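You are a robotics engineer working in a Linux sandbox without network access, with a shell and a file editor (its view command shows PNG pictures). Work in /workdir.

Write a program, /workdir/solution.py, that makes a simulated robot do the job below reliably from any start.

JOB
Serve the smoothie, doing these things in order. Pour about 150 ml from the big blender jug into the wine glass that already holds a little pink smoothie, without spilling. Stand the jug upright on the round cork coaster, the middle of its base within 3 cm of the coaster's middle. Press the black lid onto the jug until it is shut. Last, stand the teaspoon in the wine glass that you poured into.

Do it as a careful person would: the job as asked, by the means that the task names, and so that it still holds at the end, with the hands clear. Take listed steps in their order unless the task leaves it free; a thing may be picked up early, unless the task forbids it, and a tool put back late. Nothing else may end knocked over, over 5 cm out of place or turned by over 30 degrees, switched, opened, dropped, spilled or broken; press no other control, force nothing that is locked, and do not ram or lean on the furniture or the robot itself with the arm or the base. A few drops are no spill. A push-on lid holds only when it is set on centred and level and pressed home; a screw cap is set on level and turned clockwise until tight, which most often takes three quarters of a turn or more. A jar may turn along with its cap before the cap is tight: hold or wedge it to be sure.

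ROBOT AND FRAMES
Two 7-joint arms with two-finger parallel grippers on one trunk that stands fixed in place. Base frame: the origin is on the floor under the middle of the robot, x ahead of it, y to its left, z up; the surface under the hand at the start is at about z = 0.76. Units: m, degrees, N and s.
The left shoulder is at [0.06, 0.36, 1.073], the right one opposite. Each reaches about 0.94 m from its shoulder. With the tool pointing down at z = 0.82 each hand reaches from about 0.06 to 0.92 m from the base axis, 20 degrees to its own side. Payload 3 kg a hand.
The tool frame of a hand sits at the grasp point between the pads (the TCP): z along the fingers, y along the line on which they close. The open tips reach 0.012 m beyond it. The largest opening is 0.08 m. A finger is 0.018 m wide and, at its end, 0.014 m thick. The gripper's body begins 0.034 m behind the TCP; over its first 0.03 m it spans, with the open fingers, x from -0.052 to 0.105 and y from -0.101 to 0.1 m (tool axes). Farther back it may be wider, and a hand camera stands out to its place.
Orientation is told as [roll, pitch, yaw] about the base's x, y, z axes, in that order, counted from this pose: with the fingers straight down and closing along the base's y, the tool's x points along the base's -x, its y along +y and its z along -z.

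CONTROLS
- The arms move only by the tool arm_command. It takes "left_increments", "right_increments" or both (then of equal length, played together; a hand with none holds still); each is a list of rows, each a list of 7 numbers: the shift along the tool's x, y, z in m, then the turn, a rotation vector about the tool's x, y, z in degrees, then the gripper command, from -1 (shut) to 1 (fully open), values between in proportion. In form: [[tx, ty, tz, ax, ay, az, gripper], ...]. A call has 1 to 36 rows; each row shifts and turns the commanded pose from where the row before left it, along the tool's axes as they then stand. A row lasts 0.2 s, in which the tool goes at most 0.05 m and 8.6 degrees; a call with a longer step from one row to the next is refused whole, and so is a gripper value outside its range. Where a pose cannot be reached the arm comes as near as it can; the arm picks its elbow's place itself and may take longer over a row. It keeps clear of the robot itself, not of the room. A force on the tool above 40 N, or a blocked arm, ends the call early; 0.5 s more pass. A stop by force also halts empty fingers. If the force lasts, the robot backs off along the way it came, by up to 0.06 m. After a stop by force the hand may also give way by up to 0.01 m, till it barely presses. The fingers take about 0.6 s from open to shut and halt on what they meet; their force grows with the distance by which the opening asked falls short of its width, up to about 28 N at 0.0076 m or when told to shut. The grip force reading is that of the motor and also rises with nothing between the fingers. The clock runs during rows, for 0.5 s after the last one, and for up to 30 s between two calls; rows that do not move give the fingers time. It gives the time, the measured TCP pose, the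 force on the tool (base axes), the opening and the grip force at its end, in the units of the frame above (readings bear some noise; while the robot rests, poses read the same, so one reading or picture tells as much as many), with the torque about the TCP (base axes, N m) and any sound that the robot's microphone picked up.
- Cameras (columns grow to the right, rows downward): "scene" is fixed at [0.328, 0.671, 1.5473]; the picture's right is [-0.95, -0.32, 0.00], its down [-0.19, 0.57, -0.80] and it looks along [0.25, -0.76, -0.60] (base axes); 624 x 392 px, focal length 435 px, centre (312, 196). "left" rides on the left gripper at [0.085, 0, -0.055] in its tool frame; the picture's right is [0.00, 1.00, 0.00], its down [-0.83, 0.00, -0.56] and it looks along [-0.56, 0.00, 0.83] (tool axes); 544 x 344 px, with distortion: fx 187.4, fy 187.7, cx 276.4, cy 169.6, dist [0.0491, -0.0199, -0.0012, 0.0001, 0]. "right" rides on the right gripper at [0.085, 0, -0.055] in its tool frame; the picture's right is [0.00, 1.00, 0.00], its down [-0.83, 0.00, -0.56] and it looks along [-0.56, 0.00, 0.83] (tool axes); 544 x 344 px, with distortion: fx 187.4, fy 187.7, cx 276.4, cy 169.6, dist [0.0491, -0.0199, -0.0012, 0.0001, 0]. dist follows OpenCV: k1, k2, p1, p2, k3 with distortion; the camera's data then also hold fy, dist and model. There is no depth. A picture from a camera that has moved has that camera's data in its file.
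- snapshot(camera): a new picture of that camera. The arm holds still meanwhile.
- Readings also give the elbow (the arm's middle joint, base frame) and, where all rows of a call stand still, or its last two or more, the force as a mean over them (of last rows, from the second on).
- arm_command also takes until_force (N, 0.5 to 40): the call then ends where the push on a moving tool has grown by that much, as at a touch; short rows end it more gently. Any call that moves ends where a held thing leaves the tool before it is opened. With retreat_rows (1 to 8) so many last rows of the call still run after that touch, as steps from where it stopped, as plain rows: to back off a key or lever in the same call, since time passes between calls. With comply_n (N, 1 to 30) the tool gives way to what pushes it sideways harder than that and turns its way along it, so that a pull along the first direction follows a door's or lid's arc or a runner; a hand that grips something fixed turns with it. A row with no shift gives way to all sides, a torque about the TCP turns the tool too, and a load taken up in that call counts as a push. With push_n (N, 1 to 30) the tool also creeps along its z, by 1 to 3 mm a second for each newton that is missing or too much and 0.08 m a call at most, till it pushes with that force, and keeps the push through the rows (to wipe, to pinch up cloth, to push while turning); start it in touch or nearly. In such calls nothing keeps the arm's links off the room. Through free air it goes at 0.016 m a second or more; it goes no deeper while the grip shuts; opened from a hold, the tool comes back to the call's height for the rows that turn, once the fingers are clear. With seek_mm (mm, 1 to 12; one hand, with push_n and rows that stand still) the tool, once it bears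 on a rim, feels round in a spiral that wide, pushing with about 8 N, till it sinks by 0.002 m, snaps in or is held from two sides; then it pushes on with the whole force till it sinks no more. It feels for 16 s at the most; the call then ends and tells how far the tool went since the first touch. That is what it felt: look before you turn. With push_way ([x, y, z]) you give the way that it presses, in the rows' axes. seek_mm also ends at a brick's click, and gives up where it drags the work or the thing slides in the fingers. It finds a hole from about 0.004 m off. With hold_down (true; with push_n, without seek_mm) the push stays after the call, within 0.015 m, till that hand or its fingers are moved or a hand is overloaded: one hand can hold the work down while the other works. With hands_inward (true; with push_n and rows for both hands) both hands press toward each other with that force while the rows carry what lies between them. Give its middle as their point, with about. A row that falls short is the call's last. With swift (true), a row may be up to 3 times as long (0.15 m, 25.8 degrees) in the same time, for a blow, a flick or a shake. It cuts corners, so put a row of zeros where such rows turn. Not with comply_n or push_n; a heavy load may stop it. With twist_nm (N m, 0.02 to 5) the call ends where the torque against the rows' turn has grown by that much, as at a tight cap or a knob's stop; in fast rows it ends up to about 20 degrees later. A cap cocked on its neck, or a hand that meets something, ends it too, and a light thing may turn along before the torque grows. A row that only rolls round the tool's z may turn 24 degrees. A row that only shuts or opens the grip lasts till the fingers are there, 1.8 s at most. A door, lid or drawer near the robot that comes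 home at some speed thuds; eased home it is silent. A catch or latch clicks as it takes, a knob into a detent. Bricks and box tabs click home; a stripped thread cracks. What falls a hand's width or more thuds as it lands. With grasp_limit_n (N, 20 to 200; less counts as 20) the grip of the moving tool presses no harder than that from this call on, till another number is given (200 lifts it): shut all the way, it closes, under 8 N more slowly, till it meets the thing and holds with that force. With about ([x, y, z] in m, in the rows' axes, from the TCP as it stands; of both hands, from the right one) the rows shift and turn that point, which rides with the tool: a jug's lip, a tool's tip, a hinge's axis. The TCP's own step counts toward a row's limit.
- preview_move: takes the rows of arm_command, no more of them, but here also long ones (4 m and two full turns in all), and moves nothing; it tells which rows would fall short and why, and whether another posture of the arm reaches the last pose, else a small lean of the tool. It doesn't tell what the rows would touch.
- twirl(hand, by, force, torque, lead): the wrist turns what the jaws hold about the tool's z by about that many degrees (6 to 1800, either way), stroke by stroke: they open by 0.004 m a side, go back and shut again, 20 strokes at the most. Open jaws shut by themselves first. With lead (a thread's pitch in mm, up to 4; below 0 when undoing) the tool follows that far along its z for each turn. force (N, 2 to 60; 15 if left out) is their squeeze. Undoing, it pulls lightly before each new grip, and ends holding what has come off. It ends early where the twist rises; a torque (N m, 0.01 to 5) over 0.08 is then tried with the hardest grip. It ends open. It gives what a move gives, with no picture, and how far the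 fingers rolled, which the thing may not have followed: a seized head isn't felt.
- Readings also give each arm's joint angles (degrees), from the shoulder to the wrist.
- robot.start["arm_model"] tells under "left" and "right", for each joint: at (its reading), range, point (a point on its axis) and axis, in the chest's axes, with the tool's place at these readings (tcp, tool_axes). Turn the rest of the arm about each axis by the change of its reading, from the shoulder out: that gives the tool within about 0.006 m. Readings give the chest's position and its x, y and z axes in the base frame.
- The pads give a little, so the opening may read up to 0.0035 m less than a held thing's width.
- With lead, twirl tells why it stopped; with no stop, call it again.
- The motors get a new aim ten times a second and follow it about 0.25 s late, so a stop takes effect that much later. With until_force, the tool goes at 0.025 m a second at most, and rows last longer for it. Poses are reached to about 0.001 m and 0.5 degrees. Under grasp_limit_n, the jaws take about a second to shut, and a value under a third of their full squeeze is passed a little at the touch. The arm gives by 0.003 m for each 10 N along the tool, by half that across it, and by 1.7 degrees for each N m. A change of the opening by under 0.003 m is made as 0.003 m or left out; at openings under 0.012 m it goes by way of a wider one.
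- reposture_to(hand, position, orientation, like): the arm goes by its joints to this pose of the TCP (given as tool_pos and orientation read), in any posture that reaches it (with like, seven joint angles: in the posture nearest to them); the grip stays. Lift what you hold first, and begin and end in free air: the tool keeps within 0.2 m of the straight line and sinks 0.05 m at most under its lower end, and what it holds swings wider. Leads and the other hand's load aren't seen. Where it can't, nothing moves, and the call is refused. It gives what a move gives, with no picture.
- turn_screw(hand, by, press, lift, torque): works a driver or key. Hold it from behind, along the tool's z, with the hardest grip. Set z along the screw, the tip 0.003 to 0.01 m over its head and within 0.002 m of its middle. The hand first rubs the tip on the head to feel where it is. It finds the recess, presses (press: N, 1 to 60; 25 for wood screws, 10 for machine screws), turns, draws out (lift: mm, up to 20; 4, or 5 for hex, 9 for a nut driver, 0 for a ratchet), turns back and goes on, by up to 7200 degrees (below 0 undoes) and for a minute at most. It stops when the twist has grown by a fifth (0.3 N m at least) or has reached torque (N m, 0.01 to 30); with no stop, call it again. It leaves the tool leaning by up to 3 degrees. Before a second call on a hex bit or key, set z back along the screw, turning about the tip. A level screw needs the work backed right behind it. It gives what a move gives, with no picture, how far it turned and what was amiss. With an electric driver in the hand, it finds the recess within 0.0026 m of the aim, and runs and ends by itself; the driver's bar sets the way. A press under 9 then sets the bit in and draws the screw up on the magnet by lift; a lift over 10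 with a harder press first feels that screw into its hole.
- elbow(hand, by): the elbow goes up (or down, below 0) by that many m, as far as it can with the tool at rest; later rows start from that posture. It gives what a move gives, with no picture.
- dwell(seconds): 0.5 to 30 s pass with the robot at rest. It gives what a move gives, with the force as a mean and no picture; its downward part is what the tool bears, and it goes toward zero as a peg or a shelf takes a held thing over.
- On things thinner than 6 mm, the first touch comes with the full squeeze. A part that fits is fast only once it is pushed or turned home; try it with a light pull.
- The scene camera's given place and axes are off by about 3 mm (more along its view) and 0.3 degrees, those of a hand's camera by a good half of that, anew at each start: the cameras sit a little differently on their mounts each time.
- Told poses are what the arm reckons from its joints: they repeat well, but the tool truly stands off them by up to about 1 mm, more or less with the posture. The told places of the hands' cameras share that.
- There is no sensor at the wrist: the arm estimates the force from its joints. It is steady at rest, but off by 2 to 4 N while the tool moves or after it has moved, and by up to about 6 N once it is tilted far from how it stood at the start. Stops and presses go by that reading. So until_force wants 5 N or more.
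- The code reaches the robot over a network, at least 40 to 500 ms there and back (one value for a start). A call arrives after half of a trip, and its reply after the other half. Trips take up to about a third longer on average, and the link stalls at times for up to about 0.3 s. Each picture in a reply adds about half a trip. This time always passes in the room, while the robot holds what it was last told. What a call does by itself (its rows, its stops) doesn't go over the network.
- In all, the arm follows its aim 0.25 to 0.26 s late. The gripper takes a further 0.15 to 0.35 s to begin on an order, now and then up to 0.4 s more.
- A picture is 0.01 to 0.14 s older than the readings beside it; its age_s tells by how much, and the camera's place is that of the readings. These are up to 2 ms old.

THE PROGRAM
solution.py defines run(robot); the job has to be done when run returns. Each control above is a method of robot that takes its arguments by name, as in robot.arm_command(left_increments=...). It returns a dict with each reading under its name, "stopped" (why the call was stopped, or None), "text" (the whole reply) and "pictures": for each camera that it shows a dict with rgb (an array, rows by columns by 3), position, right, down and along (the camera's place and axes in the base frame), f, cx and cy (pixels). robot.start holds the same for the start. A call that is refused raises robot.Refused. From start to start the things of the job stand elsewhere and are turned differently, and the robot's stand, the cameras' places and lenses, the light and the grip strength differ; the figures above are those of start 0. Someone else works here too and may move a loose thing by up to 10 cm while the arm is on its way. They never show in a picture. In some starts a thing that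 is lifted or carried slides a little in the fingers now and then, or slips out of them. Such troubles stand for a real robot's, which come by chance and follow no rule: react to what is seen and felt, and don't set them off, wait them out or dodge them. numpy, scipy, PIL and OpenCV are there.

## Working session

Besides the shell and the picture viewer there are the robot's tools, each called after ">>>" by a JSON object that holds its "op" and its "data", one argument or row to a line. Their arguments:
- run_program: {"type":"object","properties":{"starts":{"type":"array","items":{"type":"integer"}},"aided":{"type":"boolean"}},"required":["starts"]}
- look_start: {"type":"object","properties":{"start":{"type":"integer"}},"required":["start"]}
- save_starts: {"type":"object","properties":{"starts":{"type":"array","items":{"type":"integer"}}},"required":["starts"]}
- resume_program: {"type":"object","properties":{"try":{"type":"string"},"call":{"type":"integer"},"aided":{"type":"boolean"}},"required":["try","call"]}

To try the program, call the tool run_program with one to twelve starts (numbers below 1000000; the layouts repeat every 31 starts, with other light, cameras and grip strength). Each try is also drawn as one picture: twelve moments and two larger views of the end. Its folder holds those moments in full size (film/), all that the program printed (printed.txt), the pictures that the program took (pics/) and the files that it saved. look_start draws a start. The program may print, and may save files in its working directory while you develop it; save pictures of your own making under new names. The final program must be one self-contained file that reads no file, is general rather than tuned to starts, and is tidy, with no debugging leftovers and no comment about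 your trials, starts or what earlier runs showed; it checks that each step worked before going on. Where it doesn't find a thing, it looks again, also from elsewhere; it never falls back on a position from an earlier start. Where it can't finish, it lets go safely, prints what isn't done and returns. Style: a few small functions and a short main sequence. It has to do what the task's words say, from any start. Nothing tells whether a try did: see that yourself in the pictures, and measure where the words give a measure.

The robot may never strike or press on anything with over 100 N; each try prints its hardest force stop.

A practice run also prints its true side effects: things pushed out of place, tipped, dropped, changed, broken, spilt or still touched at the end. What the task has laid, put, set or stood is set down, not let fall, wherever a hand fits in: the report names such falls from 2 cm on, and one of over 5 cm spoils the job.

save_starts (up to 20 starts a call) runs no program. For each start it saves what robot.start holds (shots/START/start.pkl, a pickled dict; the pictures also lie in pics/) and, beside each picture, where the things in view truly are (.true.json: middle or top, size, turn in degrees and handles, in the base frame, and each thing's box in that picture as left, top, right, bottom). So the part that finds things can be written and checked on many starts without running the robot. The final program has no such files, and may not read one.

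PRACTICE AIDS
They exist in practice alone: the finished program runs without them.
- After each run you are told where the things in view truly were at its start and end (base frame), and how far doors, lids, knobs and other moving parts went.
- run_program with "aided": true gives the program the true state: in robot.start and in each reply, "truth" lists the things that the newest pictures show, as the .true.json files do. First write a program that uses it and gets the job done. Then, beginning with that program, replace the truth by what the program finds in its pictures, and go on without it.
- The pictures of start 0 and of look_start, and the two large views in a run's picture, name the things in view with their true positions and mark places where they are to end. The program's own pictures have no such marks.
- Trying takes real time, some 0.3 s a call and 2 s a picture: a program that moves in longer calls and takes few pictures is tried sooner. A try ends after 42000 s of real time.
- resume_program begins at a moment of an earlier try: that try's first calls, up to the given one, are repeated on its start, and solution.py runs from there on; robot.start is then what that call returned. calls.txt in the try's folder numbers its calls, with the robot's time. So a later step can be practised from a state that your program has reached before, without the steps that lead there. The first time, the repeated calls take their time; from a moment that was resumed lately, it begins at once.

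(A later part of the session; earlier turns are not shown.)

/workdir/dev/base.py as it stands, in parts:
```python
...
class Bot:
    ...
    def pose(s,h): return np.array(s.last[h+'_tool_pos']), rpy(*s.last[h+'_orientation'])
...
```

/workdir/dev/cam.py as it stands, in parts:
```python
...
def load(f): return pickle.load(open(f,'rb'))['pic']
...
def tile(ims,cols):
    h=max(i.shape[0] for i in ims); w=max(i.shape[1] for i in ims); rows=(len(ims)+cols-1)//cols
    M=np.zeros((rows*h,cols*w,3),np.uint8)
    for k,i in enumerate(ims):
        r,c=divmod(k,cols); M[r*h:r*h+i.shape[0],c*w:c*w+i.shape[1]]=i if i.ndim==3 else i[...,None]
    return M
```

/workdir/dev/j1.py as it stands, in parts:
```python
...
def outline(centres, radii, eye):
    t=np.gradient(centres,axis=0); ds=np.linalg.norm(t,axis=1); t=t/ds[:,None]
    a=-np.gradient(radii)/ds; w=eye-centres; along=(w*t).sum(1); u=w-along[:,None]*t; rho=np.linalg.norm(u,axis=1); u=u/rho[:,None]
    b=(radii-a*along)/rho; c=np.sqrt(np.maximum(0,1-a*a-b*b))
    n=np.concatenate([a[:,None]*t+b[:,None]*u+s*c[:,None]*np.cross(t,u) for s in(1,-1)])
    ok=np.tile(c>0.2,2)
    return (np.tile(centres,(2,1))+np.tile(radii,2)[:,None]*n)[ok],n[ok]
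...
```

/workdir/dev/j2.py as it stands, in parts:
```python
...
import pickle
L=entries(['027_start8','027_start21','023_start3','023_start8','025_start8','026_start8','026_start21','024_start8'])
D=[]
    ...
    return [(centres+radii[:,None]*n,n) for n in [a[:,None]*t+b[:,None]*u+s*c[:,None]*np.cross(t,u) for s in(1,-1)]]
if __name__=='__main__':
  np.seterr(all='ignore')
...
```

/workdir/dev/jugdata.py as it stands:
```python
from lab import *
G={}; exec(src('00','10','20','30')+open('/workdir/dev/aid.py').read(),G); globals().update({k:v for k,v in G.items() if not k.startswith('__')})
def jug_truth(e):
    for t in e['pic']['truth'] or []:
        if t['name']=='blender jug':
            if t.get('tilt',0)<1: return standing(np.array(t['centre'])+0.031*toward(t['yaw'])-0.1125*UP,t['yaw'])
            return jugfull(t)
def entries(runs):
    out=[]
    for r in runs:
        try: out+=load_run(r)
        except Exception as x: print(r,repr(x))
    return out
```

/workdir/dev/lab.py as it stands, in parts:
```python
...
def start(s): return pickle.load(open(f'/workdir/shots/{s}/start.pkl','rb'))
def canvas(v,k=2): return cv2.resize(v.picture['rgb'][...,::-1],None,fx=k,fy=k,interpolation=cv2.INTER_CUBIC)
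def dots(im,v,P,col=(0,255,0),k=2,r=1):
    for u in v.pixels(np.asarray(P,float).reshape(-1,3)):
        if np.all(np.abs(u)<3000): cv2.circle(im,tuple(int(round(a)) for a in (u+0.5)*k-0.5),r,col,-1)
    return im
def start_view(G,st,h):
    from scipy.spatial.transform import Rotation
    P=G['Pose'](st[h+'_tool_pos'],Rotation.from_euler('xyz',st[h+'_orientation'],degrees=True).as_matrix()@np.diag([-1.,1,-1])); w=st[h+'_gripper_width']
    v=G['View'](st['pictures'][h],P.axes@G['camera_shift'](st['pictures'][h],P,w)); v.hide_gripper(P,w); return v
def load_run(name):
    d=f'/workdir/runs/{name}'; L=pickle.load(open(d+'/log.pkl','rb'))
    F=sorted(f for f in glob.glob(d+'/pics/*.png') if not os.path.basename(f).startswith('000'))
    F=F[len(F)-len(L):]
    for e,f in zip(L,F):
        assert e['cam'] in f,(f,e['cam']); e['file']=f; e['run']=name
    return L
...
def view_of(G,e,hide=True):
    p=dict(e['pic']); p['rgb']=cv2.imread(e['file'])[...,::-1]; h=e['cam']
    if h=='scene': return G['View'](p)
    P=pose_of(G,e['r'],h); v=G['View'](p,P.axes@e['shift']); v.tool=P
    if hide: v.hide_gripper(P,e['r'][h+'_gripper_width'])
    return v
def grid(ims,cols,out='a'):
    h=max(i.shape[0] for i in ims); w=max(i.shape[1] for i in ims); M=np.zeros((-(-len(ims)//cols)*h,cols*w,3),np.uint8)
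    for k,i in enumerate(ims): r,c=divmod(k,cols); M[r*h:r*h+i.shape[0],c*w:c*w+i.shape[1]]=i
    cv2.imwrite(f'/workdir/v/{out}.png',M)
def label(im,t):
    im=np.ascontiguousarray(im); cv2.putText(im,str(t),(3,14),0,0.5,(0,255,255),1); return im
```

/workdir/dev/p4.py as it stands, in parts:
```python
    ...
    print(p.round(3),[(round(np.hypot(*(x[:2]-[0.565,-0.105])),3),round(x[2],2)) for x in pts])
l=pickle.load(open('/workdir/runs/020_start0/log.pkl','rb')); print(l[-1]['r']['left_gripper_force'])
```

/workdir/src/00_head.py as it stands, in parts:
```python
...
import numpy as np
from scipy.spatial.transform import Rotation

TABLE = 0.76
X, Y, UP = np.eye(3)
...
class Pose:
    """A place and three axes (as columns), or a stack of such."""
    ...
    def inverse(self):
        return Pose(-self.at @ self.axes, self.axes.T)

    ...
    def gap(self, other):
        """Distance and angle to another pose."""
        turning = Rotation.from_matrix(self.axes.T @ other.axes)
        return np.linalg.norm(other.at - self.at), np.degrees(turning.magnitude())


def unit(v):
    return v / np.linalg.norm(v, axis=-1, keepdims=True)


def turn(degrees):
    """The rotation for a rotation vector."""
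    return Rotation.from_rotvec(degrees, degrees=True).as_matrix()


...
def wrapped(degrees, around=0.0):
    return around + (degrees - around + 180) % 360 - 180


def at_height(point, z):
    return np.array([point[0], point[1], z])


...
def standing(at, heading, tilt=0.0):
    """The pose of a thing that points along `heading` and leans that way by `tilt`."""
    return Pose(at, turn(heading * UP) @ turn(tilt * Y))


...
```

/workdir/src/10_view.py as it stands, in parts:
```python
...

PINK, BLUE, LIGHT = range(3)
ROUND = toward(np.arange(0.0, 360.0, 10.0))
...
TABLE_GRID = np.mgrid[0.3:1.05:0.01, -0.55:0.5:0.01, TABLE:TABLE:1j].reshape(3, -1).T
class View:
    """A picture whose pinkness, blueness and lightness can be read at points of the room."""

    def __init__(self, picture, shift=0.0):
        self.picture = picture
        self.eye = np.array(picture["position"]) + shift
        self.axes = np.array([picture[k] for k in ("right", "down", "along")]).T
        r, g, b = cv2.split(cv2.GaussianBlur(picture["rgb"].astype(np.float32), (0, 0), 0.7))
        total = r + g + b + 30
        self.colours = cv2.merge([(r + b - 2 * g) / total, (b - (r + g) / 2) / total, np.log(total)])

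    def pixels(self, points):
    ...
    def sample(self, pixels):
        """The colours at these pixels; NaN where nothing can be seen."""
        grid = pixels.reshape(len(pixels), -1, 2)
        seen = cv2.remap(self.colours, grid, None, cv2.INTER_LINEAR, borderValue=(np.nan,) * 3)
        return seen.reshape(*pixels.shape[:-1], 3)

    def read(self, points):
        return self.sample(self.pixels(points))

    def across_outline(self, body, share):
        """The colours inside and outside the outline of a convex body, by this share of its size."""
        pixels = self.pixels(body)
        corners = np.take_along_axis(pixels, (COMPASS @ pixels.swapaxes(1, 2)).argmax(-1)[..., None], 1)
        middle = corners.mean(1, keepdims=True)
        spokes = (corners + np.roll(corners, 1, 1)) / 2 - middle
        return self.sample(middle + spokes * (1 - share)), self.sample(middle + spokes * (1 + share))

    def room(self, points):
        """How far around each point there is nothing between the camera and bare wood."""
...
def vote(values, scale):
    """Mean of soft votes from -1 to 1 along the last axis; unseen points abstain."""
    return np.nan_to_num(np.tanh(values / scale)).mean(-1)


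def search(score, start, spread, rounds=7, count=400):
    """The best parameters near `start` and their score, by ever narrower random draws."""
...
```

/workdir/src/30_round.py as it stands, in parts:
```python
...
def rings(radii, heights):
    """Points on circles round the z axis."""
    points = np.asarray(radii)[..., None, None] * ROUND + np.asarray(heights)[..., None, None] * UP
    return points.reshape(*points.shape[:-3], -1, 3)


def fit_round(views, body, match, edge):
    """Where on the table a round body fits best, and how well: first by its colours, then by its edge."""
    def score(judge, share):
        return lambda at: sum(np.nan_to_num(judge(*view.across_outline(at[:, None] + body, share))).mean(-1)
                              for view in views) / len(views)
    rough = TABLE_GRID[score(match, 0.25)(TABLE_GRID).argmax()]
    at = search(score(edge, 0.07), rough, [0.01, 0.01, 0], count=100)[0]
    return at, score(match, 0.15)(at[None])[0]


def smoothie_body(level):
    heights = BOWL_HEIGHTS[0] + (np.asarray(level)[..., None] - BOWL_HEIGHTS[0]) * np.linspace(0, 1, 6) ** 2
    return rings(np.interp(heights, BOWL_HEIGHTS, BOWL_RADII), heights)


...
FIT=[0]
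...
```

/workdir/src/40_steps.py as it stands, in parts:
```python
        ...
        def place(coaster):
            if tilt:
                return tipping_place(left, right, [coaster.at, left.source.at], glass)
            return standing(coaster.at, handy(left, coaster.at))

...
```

View /workdir/v/a.png

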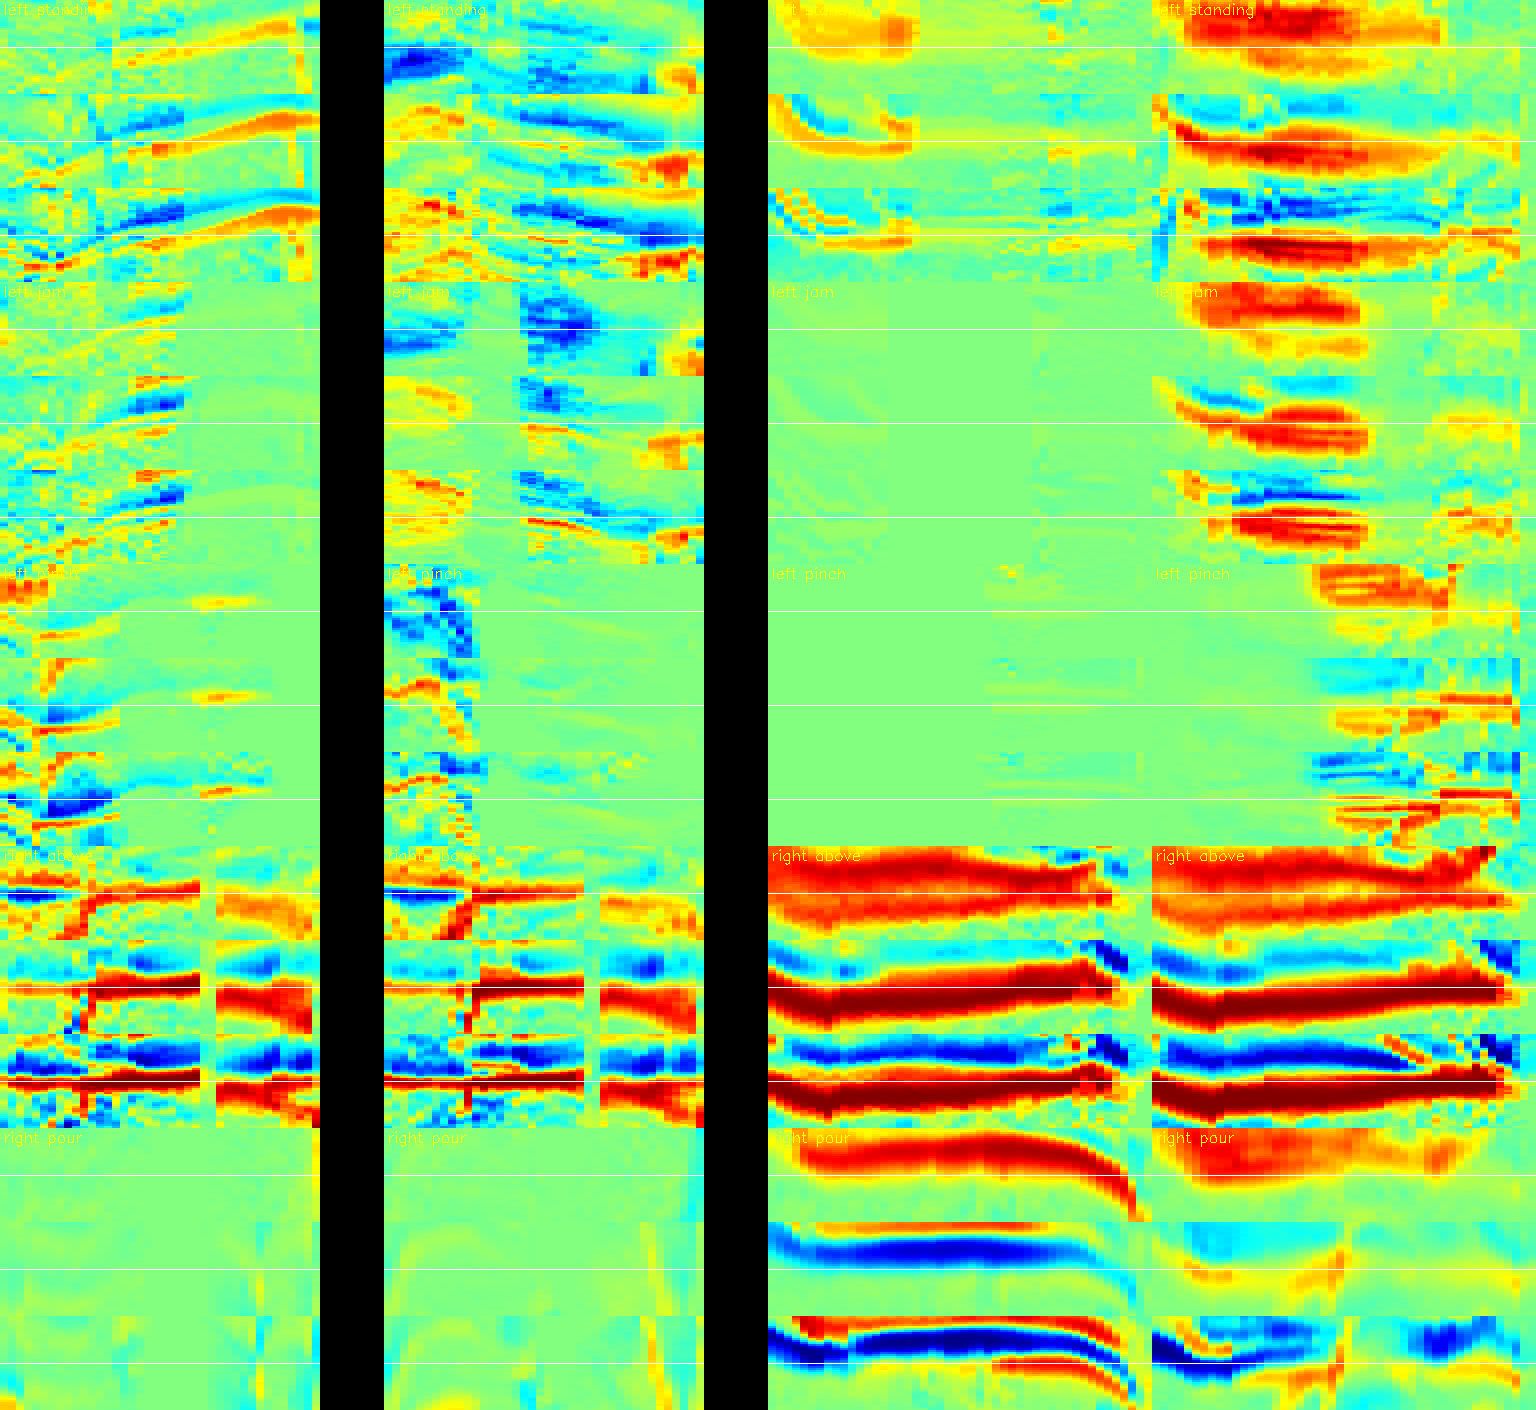

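```bash
cd /workdir && python3 - <<'E'
s=open('src/10_view.py').read()
s=s.replace("PINK, BLUE, LIGHT = range(3)","PINK, BLUE, LIGHT, PALE = range(4)")
s=s.replace('"""A picture whose pinkness, blueness and lightness can be read at points of the room."""','"""A picture whose pinkness, blueness, lightness and paleness can be read at points of the room."""')
s=s.replace("np.log(total)])","np.log(total), np.log(b + 20)])")
s=s.replace("(np.nan,) * 3","(np.nan,) * 4").replace("pixels.shape[:-1], 3)","pixels.shape[:-1], 4)")
open('src/10_view.py','w').write(s)
E
cat > dev/j3.py <<'E'
from jugdata import *
np.seterr(all='ignore')
def tube_outline(centres, radii, eye):
    step=np.gradient(centres,axis=0); axis=unit(step)
    slope=-np.gradient(radii+0*centres[:,0])/np.linalg.norm(step,axis=1)
    along=((eye-centres)*axis).sum(1); across=eye-centres-along[:,None]*axis
    facing=(radii-slope*along)/np.linalg.norm(across,axis=1)
    side=np.sqrt(1-slope**2-facing**2)[:,None]*np.cross(axis,unit(across))
    n=slope[:,None]*axis+facing[:,None]*unit(across)+np.array([side,-side])
    return (centres+np.asarray(radii)[...,None]*n).reshape(-1,3),n.reshape(-1,3)
L=entries(['027_start8','027_start21','023_start3','023_start8','025_start8','026_start8','026_start21','024_start8','019_start0','020_start0'])
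S=[]
for e in L:
    J=jug_truth(e)
    if J is None or e['cam']=='scene' or J.tilt>0.5: continue
    v=view_of(G,e); eye=J.inverse().place(v.eye[None])[0]
    if np.linalg.norm(eye)<0.5: S.append((v,J,eye))
near=len(S)
for s in range(40):
    st=start(s)
    for h in('left','right'):
        t=json.load(open(glob.glob(f'/workdir/shots/{s}/pics/*{h}.true.json')[0])) if glob.glob(f'/workdir/shots/{s}/pics/*{h}.true.json') else json.load(open(glob.glob(f'/workdir/shots/{s}/*{h}*.true.json')[0]))
        t=t['things'] if isinstance(t,dict) else t
        J=jug_truth(dict(pic=dict(truth=t)))
        if J is not None:
            v=start_view(G,st,h); S.append((v,J,J.inverse().place(v.eye[None])[0]))
print(near,len(S))
def edge(S,cen,rad,ch,scale,sign=1,mm=0.0012):
    tot=0
    for v,J,eye in S:
        p,n=tube_outline(cen,rad,eye); ok=np.isfinite(p).all(1); p,n=p[ok],n[ok]
        if not len(p): continue
        d=np.maximum(mm,np.linalg.norm(p-eye,axis=1)/187*0.9)[:,None]*n
        tot+=np.nan_to_num(np.tanh(sign*(v.read(J.place(p-d)[None])-v.read(J.place(p+d)[None]))[...,ch]/scale)).sum()/(2*len(cen))
    return tot/len(S)
def climb(f,x,steps=(2,1,0.5)):
    x=np.array(x,float); best=f(x); print('start',best)
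    for st in steps:
        for _ in range(6):
            ch=False
            for i in range(len(x)):
                for s in(st,-st):
                    y=x.copy(); y[i]+=s; b=f(y)
                    if b>best: best,x,ch=b,y,True; break
            if not ch: break
    print(best,x); return x
if __name__=='__main__':
    hs=np.linspace(0.045,0.215,30); K=[0.045,0.08,0.13,0.215]
    for SS in (S[:near],S[near:]):
        climb(lambda x: edge(SS,hs[:,None]*UP,np.interp(hs,K,x/1000),PALE,0.1),[55,59,63,70])
        hp=np.linspace(0.045,0.17,24)
        climb(lambda x: edge(SS,hp[:,None]*UP,np.interp(hp,[0.045,0.08,0.17],x/1000),PINK,0.1,mm=0.002),[49,53,59])
        climb(lambda x: edge(SS,x[0]/1000*ROUND+x[1]/1000*UP,np.full(36,x[2]/1000),PALE,0.1),[69.5,222,3])
        def base(x):
            b=rings(x[[0,1,2]]/1000,[0,x[3]/1000,x[4]/1000]); t=0
            for v,J,eye in SS:
                i,o=v.across_outline(J.place(b)[None],0.05); t+=np.nan_to_num(np.tanh((o-i)[...,LIGHT]/0.6)).mean()
            return t/len(SS)
        climb(base,[48,50,54,18,35])
    from scipy.interpolate import CubicSpline
    H=np.array([(72,205),(95,204),(113,192),(120,168),(119,140),(113,114),(102,94),(85,78),(62,71)],float)
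    N=unit(np.gradient(H,axis=0)[:,::-1]*[-1,1])
    def hand(x):
        Q=H+x[:9,None]*N; Hs=CubicSpline(np.arange(9),Q)(np.linspace(0,8,33))/1000
        return edge(S[:near],np.c_[-Hs[:,0],0*Hs[:,0],Hs[:,1]],np.full(33,x[9]/1000),PALE,0.1)
    x=climb(hand,[0]*9+[10]); print((H+x[:9,None]*N).round(1).tolist())
E
ls shots/0 shots/0/pics; cd dev && time python3 j3.py
```

```text
shots/0:
pics
start.pkl

shots/0/pics:
000_left.json
000_left.png
000_left.true.json
000_right.json
000_right.png
000_right.true.json
000_scene.json
000_scene.png
000_scene.true.json
23 103
start 0.7327843
0.74587435 [55.5 59.  63.5 71. ]
start 0.36217564
0.40327463 [49.5 50.5 62. ]
start 0.3844681
0.45079166 [ 70. 222.   4.]
start 0.09431317
0.13991661 [47.  49.  51.  21.5 48.5]
start 0.9248452
0.93619025 [56.  59.  63.5 71. ]
start 0.44149846
0.47087932 [54.  53.  61.5]
start 0.5987301
0.6557587 [ 70.  222.5   4.5]
start 0.06188003
0.10357563 [46.  51.5 53.  14.  56. ]
start 0.53143793
0.62122977 [-4.   3.   2.5  0.5 -2.5  1.   1.  -1.5 -2.  10.5]
[[71.8, 201.0], [95.9, 206.9], [115.1, 193.4], [120.5, 168.1], [116.5, 140.3], [113.9, 113.7], [102.8, 93.4], [84.3, 79.3], [61.4, 72.9]]
real	0m16.861s
user	0m16.144s
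sys	0m0.470s
```

```bash
cd /workdir && cat > src/35_jug.py <<'E'


# ---------------------------------------------------------------- finding the jug and the spoon

def handle_line():
    knots = np.array([[-72, -95, -114, -120, -118, -113.5, -102.5, -84.5, -62], [0] * 9,
                      [204, 205.5, 193, 168, 140, 114, 93.5, 79, 72]]).T / 1000
    return CubicSpline(np.arange(9), knots)(np.linspace(0, 8, 25))


# The jug's parts as tubes, with the spout along x: middle line, radii, and the colour that shows the edge.
WALL = np.linspace(0.045, 0.215, 18)
HANDLE = (handle_line(), 0.0105, PALE)
JUG = [(WALL[:, None] * UP, 0.0516 + 0.091 * WALL, PALE), (WALL[:13, None] * UP, 0.0456 + 0.091 * WALL[:13], PINK),
       (0.07 * ROUND[2:-1] + 0.222 * UP, 0.004, PALE), HANDLE]
BLACK_FOOT = rings([0.047, 0.053], [0.0, 0.03])


def tube_outline(centres, radii, eye):
    """Points on the outline of a tube as seen from `eye`, and their outward normals."""
    steps, radii = np.gradient(centres, axis=0), np.broadcast_to(radii, len(centres))[:, None]
    axis, slope = unit(steps), -np.gradient(radii, axis=0) / np.linalg.norm(steps, axis=1, keepdims=True)
    along = ((eye - centres) * axis).sum(1, keepdims=True)
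    across = eye - centres - along * axis
    facing = (radii - slope * along) / np.linalg.norm(across, axis=1, keepdims=True)
    sideways = np.sqrt(np.maximum(0, 1 - slope ** 2 - facing ** 2)) * np.cross(axis, unit(across))
    normals = slope * axis + facing * unit(across) + np.array([sideways, -sideways])
    return (centres + radii * normals).reshape(-1, 3), normals.reshape(-1, 3) * np.tile(sideways.any(1), 2)[:, None]


def edge_score(views, tubes, near, blur):
    """A function that tells, for poses close to `near`, how well the tubes' outlines lie on edges."""
    probes = []
    for view in views:
        eye = near.inverse().place(view.eye[None])[0]
        for centres, radii, colour in tubes:
            points, normals = tube_outline(centres, radii, eye)
            steps = normals * np.maximum(blur, np.linalg.norm(points - eye, axis=1, keepdims=True) / 200)
            probes.append((view, points - steps, points + steps, colour))
    return lambda poses: np.mean([vote((view.read(poses.place(inner)) - view.read(poses.place(outer)))[..., colour], 0.1)
                                  for view, inner, outer, colour in probes], 0)


def adjust(views, tubes, pose, pivot, spread):
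    """Fit a pose by shifts along and turns about a pivot's axes, each of about that spread; tells the fit too."""
    def moved(change):
        return pivot @ Pose(change[..., :3], turn(change[..., 3:])) @ (pivot.inverse() @ pose)

    best, spread = np.zeros(6), np.array(spread, float)
    for blur, share in ((0.004, 1.0), (0.0012, 0.3)):
        edges = edge_score(views, tubes, moved(best), blur)
        best, fit = search(lambda changes: edges(moved(changes)), best, share * spread, count=250)
    return moved(best), fit


def find_jug(views, floor, jug=None):
    """The standing jug: near a guess, or else anywhere, by its pink body and then by its handle."""
    if jug is None:
        body = rings([0.05, 0.058], [0.05, 0.14])
        at = at_height(fit_round(views, body, pink_edge, pink_edge)[0], floor)
        jug = adjust(views, JUG[:3], standing(at, 0), standing(at, 0), [0.012, 0.012, 0, 0, 0, 0])[0]
        jug = max((standing(jug.at, heading) for heading in range(-180, 180, 3)),
                  key=lambda pose: edge_score(views, [HANDLE], pose, 0.002)(Pose(pose.at[None], pose.axes[None]))[0])
    jug, fit = adjust(views, JUG, jug, jug, [0.008, 0.008, 0, 0, 0, 6])
    FIT[0] = fit
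    return jug if fit > 0.0 else None
E
sed -i 's/^from scipy.spatial.transform import Rotation/from scipy.interpolate import CubicSpline\nfrom scipy.spatial.transform import Rotation/' src/00_head.py
sed -i "s/src('00','10','20','30')/src('00','10','20','30','35')/" dev/jugdata.py
cat > dev/t_jug.py <<'E'
from jugdata import *
import time
def start_cases(rng=range(40)):
    for s in rng:
        st=start(s)
        for h in('left','right'):
            t=json.load(open(f'/workdir/shots/{s}/pics/000_{h}.true.json')); t=t['things'] if isinstance(t,dict) else t
            yield f'{s}{h[0]}',start_view(G,st,h),t
if __name__=='__main__':
  t0=time.time(); n=0
  for name,v,t in start_cases():
    J=jug_truth(dict(pic=dict(truth=t)))
    j=find_jug([v],TABLE); n+=1
    if J is None: print(name,'none fit %.2f'%FIT[0],end=' | '); continue
    print(name,((j.at-J.at)[:2]*1000).round(0).astype(int),'%.0f'%wrapped(j.heading-J.heading),'%.2f'%FIT[0],end=' | ')
  print((time.time()-t0)/n)
E
cd dev && python3 t_jug.py
```

```text
0l [ 0 43] 54 0.29 | 0r [1 1] 1 0.76 | 1l [ 3 -2] -0 0.64 | 1r [0 0] 1 0.69 | 2l [ 15 -33] -141 0.28 | 2r [ 291 -152] 125 0.23 | 3l [0 1] 0 0.73 | 3r [-2  1] 1 0.76 | 4l [ 0 -3] 1 0.72 | 4r [1 1] -0 0.67 | 5l [ 27 -18] 33 0.32 | 5r [ 2 -2] 1 0.80 | 6l [ 32 -39] 33 0.35 | 6r [1 0] -0 0.37 | 7l [-1 -1] 0 0.71 | 7r [ 0 -1] 0 0.74 | 8l [ 3 -4] 0 0.69 | 8r [ 303 -122] 112 0.41 | 9l [  7 -24] -141 0.31 | 9r [-7 13] 4 0.32 | 10l [ 0 -2] -0 0.69 | 10r [-1  0] 0 0.81 | 11l [-1  2] 0 0.69 | 11r [1 1] 1 0.77 | 12l [-1  0] 0 0.70 | 12r [1 1] 0 0.69 | 13l [ 28 -31] 156 0.32 | 13r [-2  0] 0 0.71 | 14l [ 0 -3] -1 0.69 | 14r [ 265 -100] 119 0.27 | 15l [1 1] -0 0.55 | 15r [446 -44] 112 0.37 | 16l [ 2 -1] 0 0.72 | 16r [-6 -4] 1 0.70 | 17l [ 1 -3] 121 0.64 | 17r [-1 -1] 1 0.69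 | 18l [ 1 -2] 0 0.69 | 18r [-1  1] 1 0.76 | 19l [ 1 -2] 128 0.65 | 19r [-1  1] 1 0.79 | 20l [ 0 -3] -0 0.73 | 20r [0 1] 1 0.75 | 21l [-1 -1] 1 0.72 | 21r [-1  1] 1 0.78 | 22l [0 0] 70 0.67 | 22r [0 0] 1 0.76 | 23l [-1 -1] 0 0.71 | 23r [1 0] 0 0.79 | 24l [2 0] -15 0.66 | 24r [-2  1] 0 0.73 | 25l [-2 -2] 0 0.70 | 25r [ 12 106] 39 0.19 | 26l [-3 -3] -0 0.72 | 26r [269 -92] 112 0.35 | 27l [ 2 -1] 0 0.67 | 27r [19 11] 148 0.34 | 28l [0 0] 0 0.71 | 28r [0 0] 1 0.76 | 29l [ 1 -3] 0 0.66 | 29r [-1  0] 1 0.74 | 30l [ 1 -4] 1 0.71 | 30r [ 1 -1] 1 0.73 | 31l [-12 -42] 74 0.23 | 31r [1 0] 0 0.75 | 32l [ 2 -1] -0 0.65 | 32r [0 1] 1 0.68 | 33l [ 11 -26] -134 0.33 | 33r [ 1 -1] 0 0.79 | 34l [0 0] 0 0.72 | 34r [ 2 -1] 1 0.79 | 35l [-2  1] 1 0.69 | 35r [44 50] -25 0.24 | 36l [0 0] 52 0.63 | 36r [ 268 -276] 113 0.39 | 37l [ 1 -3] 37 0.64 | 37r [0 1] 1 0.72 | 38l [1 0] 121 0.68 | 38r [269 -99] 108 0.36 | 39l [-1  1] -0 0.71 | 39r [ 296 -117] 109 0.43 | 0.49819257855415344
```

```bash
cd /workdir && python3 - <<'E'
s=open('src/30_round.py').read()
a=s.index('def fit_round'); b=s.index('def smoothie_body')
s=s[:a]+'''def outline_score(views, body, judge, share):
    """A function that tells, for places of a convex body, what the judge makes of the colours across its outline."""
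    return lambda at: np.mean([np.nan_to_num(judge(*view.across_outline(at[:, None] + body, share))).mean(-1)
                               for view in views], 0)


def fit_round(views, body, match, edge):
    """Where on the table a round body fits best, and how well: first by its colours, then by its edge."""
    rough = TABLE_GRID[outline_score(views, body, match, 0.25)(TABLE_GRID).argmax()]
    at = search(outline_score(views, body, edge, 0.07), rough, [0.01, 0.01, 0], count=100)[0]
    return at, outline_score(views, body, match, 0.15)(at[None])[0]


'''+s[b:]
open('src/30_round.py','w').write(s)
s=open('src/35_jug.py').read()
s=s.replace('''        body = rings([0.05, 0.058], [0.05, 0.14])
        at = at_height(fit_round(views, body, pink_edge, pink_edge)[0], floor)
''','''        places = TABLE_GRID + (floor - TABLE) * UP
        at = places[np.argmax(outline_score(views, rings([0.05, 0.058], [0.05, 0.14]), pink_edge, 0.25)(places)
                              + outline_score(views, rings([0.056, 0.074], [0.05, 0.222]), pale_edge, 0.06)(places))]
''')
s=s.replace('''def find_jug(''','''def pale_edge(inside, outside):
    return np.tanh((inside - outside)[..., PALE] / 0.15)


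def find_jug(''')
open('src/35_jug.py','w').write(s)
E
cd dev && python3 t_jug.py
```

```text
0l [ 0 -1] 0 0.73 | 0r [1 1] 1 0.76 | 1l [ 3 -2] -0 0.64 | 1r [0 0] 1 0.69 | 2l [0 0] -0 0.61 | 2r [0 0] 1 0.77 | 3l [0 1] 0 0.73 | 3r [-2  1] 1 0.76 | 4l [ 0 -3] 1 0.72 | 4r [1 1] -0 0.67 | 5l [ 0 -1] 0 0.71 | 5r [ 2 -2] 1 0.80 | 6l [0 0] 0 0.69 | 6r [1 0] -0 0.37 | 7l [-1 -1] 0 0.71 | 7r [ 0 -1] 0 0.74 | 8l [ 4 -4] 0 0.69 | 8r [1 0] 1 0.77 | 9l [ 1 -2] 0 0.72 | 9r [0 2] -0 0.75 | 10l [ 0 -2] -0 0.69 | 10r [-1  0] 0 0.81 | 11l [-1  2] 0 0.69 | 11r [1 1] 1 0.77 | 12l [-1  0] 0 0.70 | 12r [1 1] 0 0.69 | 13l [ 0 -3] 118 0.67 | 13r [-2  0] 0 0.71 | 14l [ 0 -3] -1 0.69 | 14r [-1  1] 2 0.66 | 15l [1 1] -0 0.55 | 15r [446 -44] 112 0.37 | 16l [ 2 -1] 0 0.72 | 16r [-6 -4] 1 0.70 | 17l [ 1 -3] 121 0.64 | 17r [-1 -1] 1 0.69 | 18l [ 1 -2] 0 0.69 | 18r [-1  1] 1 0.76 | 19l [ 1 -2] 128 0.65 | 19r [-1  1] 1 0.79 | 20l [ 0 -3] -0 0.73 | 20r [0 1] 1 0.75 | 21l [-1 -1] 1 0.72 | 21r [-1  1] 1 0.78 | 22l [0 0] 70 0.67 | 22r [0 0] 1 0.76 | 23l [-1 -1] 0 0.71 | 23r [1 0] 0 0.79 | 24l [ 2 -1] -16 0.66 | 24r [-2  1] 0 0.73 | 25l [-2 -2] 0 0.70 | 25r [-2  1] 1 0.76 | 26l [-3 -3] -0 0.72 | 26r [-1  0] 1 0.77 | 27l [ 2 -1] 0 0.67 | 27r [0 0] 1 0.74 | 28l [0 0] 0 0.71 | 28r [0 0] 1 0.76 | 29l [ 1 -3] 0 0.66 | 29r [-1  0] 0 0.74 | 30l [ 1 -4] 0 0.71 | 30r [ 1 -1] 1 0.73 | 31l [0 1] -0 0.60 | 31r [1 0] 0 0.75 | 32l [ 2 -1] -0 0.65 | 32r [0 1] 1 0.68 | 33l [ 0 -1] 0 0.64 | 33r [ 1 -1] 0 0.79 | 34l [0 0] 0 0.72 | 34r [ 2 -1] 1 0.79 | 35l [-2  1] 1 0.69 | 35r [0 0] 0 0.72 | 36l [0 0] 52 0.63 | 36r [0 3] 1 0.77 | 37l [ 1 -2] 38 0.64 | 37r [0 1] 1 0.72 | 38l [1 0] 121 0.68 | 38r [-1 -1] 0 0.78 | 39l [-1  1] -0 0.71 | 39r [0 1] 1 0.77 | 0.5190734446048737
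```

```bash
cd /workdir && cat >> src/35_jug.py <<'E'


def follow_jug(views, left):
    """How the jug sits in the left hand, which has a rough idea of it."""
    jug, fit = adjust(views, JUG, left.pose @ left.hold, left.pose, [0.01, 0.003, 0.006, 10, 10, 10])
    FIT[0] = fit
    return left.pose.inverse() @ jug
E
cat > dev/t_follow.py <<'E'
from jugdata import *
import time,types
from collections import defaultdict
LIP,TOE=np.array([0.069,0,0.225]),np.array([0.047,0,0])
def pairs(runs):
    for r in runs:
        L=load_run(r)
        for a,b in zip(L,L[1:]):
            if b['n']==a['n']+1 and a['cam']=='left' and b['cam']=='right' and a['hold'] is not None:
                J=jug_truth(a) or jug_truth(b)
                if J is not None: yield a,b,J
def kind(a,J): return a['where'].split('>')[-2 if '>' in a['where'] and 'pour_up' not in a['where'] else -1]+('/tipped' if J.tilt>30 else '/up')
if __name__=='__main__':
  R=defaultdict(list); t0=time.time(); n=0
  for k,(a,b,J) in enumerate(pairs(sys.argv[2:] or ['027_start8','027_start21','028_start8','025_start8','026_start8','026_start21'])):
    if 'pour_up' in a['where'] and k%4: continue
    V=[view_of(G,a),view_of(G,b)]; left=types.SimpleNamespace(pose=V[0].tool,hold=Pose(*a['hold']))
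    j=left.pose@follow_jug(V,left); n+=1
    err=lambda j: np.r_[(j.place(np.array([LIP,TOE]))-J.place(np.array([LIP,TOE]))).ravel()*1000,j.gap(J)[1]]
    e=err(j); R[kind(a,J)].append(np.r_[e,FIT[0]])
    if sys.argv[1]=='v': print(a['run'],a['n'],kind(a,J),'tilt %.0f'%J.tilt,'before',err(left.pose@left.hold).round().astype(int),'after',e.round().astype(int),'%.2f'%FIT[0])
  for k,v in R.items():
    v=np.array(v); print('%-24s'%k,len(v),'lip rms %.1f max %.1f toe rms %.1f max %.1f ang rms %.1f max %.1f fit %.2f..%.2f'%(*[f(np.linalg.norm(v[:,s],axis=1)) for s in(slice(0,3),slice(3,6),slice(6,7)) for f in(lambda x:np.sqrt((x**2).mean()),np.max)],v[:,7].min(),v[:,7].max()))
  print((time.time()-t0)/n)
E
cd dev && python3 t_follow.py v 027_start8 027_start21 028_start8
```

```text
027_start8 31 pick_up_upright/up tilt 8 before [ 6 12 30 32 -9 25 10] after [ 1 -1  0 -4  1  1  2] 0.40
027_start8 35 pick_up_upright/up tilt 2 before [13  9  6 11  1  5  5] after [10  5  0  0 -1  0  6] 0.22
027_start8 42 set_down/up tilt 2 before [ 2  3  1 -1 -2  0  2] after [ 7  7  0 -2 -7  1  4] 0.25
027_start8 45 set_down/up tilt 3 before [ -6 -10  -1   1   1  -1   4] after [ 4  7 -1  2  3  0  2] 0.34
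027_start8 66 pour/tipped tilt 59 before [ 4 -4  7 10  1  3  3] after [ 4  3 -3 -1  0  2  2] 0.16
027_start8 69 pour/tipped tilt 60 before [ 0  2  0 -2  0  2  1] after [ 1  1  1  0 -1 -1  1] 0.24
027_start8 80 pour_up_to/tipped tilt 64 before [-1 -1  0  1  1  0  1] after [ 0  0  2  0 -1 -1  1] 0.27
027_start8 92 pour_up_to/tipped tilt 68 before [ 0  1 -2 -1  1  0  0] after [-1 -1  1  0 -1 -1  2] 0.28
027_start8 104 pour_up_to/tipped tilt 72 before [ 0  3 -1 -3  0  1  1] after [ 0 -1  2  1  0 -1  2] 0.28
027_start8 116 pour_up_to/tipped tilt 75 before [-1 -1  0  1  1 -1  1] after [ 0  1 -1  3  4 -1  1] 0.23
027_start8 128 pour_up_to/tipped tilt 76 before [ 3  4  0 -3 -3  0  3] after [ 1  1  0  0  0 -2  1] 0.23
027_start8 140 pour_up_to/tipped tilt 78 before [ 8 13 -2 -5 -2  2  5] after [ 1 -1  2  0 -2 -1  1] 0.22
027_start8 152 pour_up_to/tipped tilt 80 before [ 7 15 -4 -7 -1  3  6] after [ 1  1  0  0 -1 -2  1] 0.23
027_start8 168 set_down/tipped tilt 55 before [ 9 12  1 -3 -5  0  6] after [ 1  4 -2  1  5  0  1] 0.17
027_start8 171 set_down/tipped tilt 55 before [ 0 -1  2  2  3  2  1] after [-1 -1  2  1 -2 -1  1] 0.28
027_start8 197 pick_up_upright/up tilt 6 before [ 7 18 21 30 12 18 10] after [8 9 0 8 5 0 4] 0.36
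027_start8 201 pick_up_upright/up tilt 1 before [0 2 4 4 0 3 2] after [4 8 1 4 1 1 2] 0.21
027_start8 208 set_down/up tilt 0 before [0 0 0 1 2 0 0] after [ 2  0  0  0 -3  0  1] 0.22
027_start8 211 set_down/up tilt 1 before [0 5 2 0 1 2 1] after [ 2  5  2  0 -4  1  2] 0.36
027_start21 34 pick_up_upright/up tilt 10 before [  2  12  36  32 -12  29  11] after [-1 -2  2 -7  1  4  2] 0.43
027_start21 37 pick_up_upright/up tilt 2 before [11  7  0 17  9  0  5] after [ -3  -5 -14  11  23 -11   8] 0.23
027_start21 44 set_down/up tilt 0 before [0 1 1 1 2 1 1] after [-2 -6  0 -2 -7  0  2] 0.22
027_start21 47 set_down/up tilt 1 before [ 0  3 -1 -2 -1 -1  1] after [ 0 -1  0 -2 -8  1  2] 0.31
027_start21 72 pour/tipped tilt 60 before [ 9  4  9  9 -6  1  3] after [-3 -7  1 -2 -6  1  3] 0.23
027_start21 75 pour/tipped tilt 60 before [-1 -1 -1  0  2 -1  1] after [-1 -6  1  0 -6  1  2] 0.25
027_start21 89 pour_up_to/tipped tilt 64 before [-1  0  0  0  2  0  1] after [ -4 -10   1  -2  -3   3   3] 0.22
027_start21 101 pour_up_to/tipped tilt 69 before [-1 -1 -1  0  3  0  1] after [-2 -8  2 -1 -3  2  2] 0.24
027_start21 113 pour_up_to/tipped tilt 70 before [ 1 -1  0  1 -1 -1  0] after [ -3 -11   2  -2  -8   1   5] 0.21
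027_start21 125 pour_up_to/tipped tilt 73 before [ 0  0 -1 -1  0 -1  0] after [ -5 -11   4  -4 -10   4   6] 0.22
027_start21 137 pour_up_to/tipped tilt 74 before [ 2  3  1 -2 -5  0  2] after [ -4 -11   2  -3  -9   3   6] 0.22
027_start21 157 set_down/tipped tilt 57 before [ 4 -1  7  9  1 -1  2] after [-2 -6  1 -1 -3  1  2] 0.21
027_start21 160 set_down/tipped tilt 55 before [ 0 -2 -1  1  2  0  1] after [ -6 -13   2  -4  -7   2   5] 0.26
027_start21 186 pick_up_upright/up tilt 6 before [-3  0 20 17 15 17  7] after [ 2 -4  0 -4 -2  1  2] 0.35
027_start21 190 pick_up_upright/up tilt 1 before [ 6 18  4 10 13  4  6] after [ 3  1  1 -2 -7  1  2] 0.20
027_start21 197 set_down/up tilt 2 before [ 3  4 -1 -3 -2 -1  2] after [  1   3   2  -5 -10   2   4] 0.18
027_start21 200 set_down/up tilt 4 before [ -5 -10   0   4   4   0   4] after [-4 -5  2 -2 -4  2  1] 0.31
028_start8 14 pour_up_to/tipped tilt 67 before [-1  2 -2 -2  1  2  1] after [-2 -4  0  0 -3 -3  2] 0.23
028_start8 26 pour_up_to/tipped tilt 73 before [-1 -1  0  0  0  0  0] after [-3 -1 -2  1  3 -2  2] 0.22
pick_up_upright/up       8 lip rms 8.8 max 14.9 toe rms 11.3 max 27.5 ang rms 4.2 max 8.4 fit 0.20..0.43
set_down/up              8 lip rms 6.1 max 9.7 toe rms 6.9 max 11.2 ang rms 2.6 max 4.3 fit 0.18..0.36
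pour/tipped              4 lip rms 5.8 max 7.1 toe rms 4.5 max 6.2 ang rms 2.2 max 3.0 fit 0.16..0.25
pour_up_to/tipped        14 lip rms 6.9 max 12.5 toe rms 5.5 max 11.7 ang rms 2.9 max 5.7 fit 0.21..0.28
set_down/tipped          4 lip rms 8.2 max 14.4 toe rms 5.3 max 8.3 ang rms 2.9 max 5.1 fit 0.17..0.28
0.20955154142881693
```

```bash
cd /workdir/dev && cat > j4.py <<'E'
from t_follow import *
def draw(v,poses,k=2,size=(800,500)):
    im=canvas(v,k); allp=[]
    for J,c in zip(poses,[(0,255,0),(0,0,255),(255,0,0)]):
        eye=J.inverse().place(v.eye[None])[0]
        for cen,rad,*_ in JUG:
            p,n=tube_outline(cen,rad,eye); p=J.place(p[n.any(1)]); dots(im,v,p,c,k,1); allp.append(p)
    px=v.pixels(np.concatenate(allp))*k; lo=np.clip(px.min(0)-30,0,None).astype(int); hi=(px.max(0)+30).astype(int)
    c=im[lo[1]:hi[1],lo[0]:hi[0]]; s=min(size[0]/c.shape[1],size[1]/c.shape[0]); return cv2.resize(c,None,fx=s,fy=s)
if __name__=='__main__':
  ims=[]
  for run,n in eval(sys.argv[1]):
    for a,b,J in pairs([run]):
        if a['n']==n:
            V=[view_of(G,a),view_of(G,b)]; left=types.SimpleNamespace(pose=V[0].tool,hold=Pose(*a['hold'])); j=left.pose@follow_jug(V,left)
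            ims+=[label(draw(V[0],[J,j],3),n),draw(V[1],[J,j],5)]
  grid(ims,2)
E
python3 j4.py "[('027_start21',125),('027_start21',37),('027_start8',35)]"
```

```text
(no output)
```

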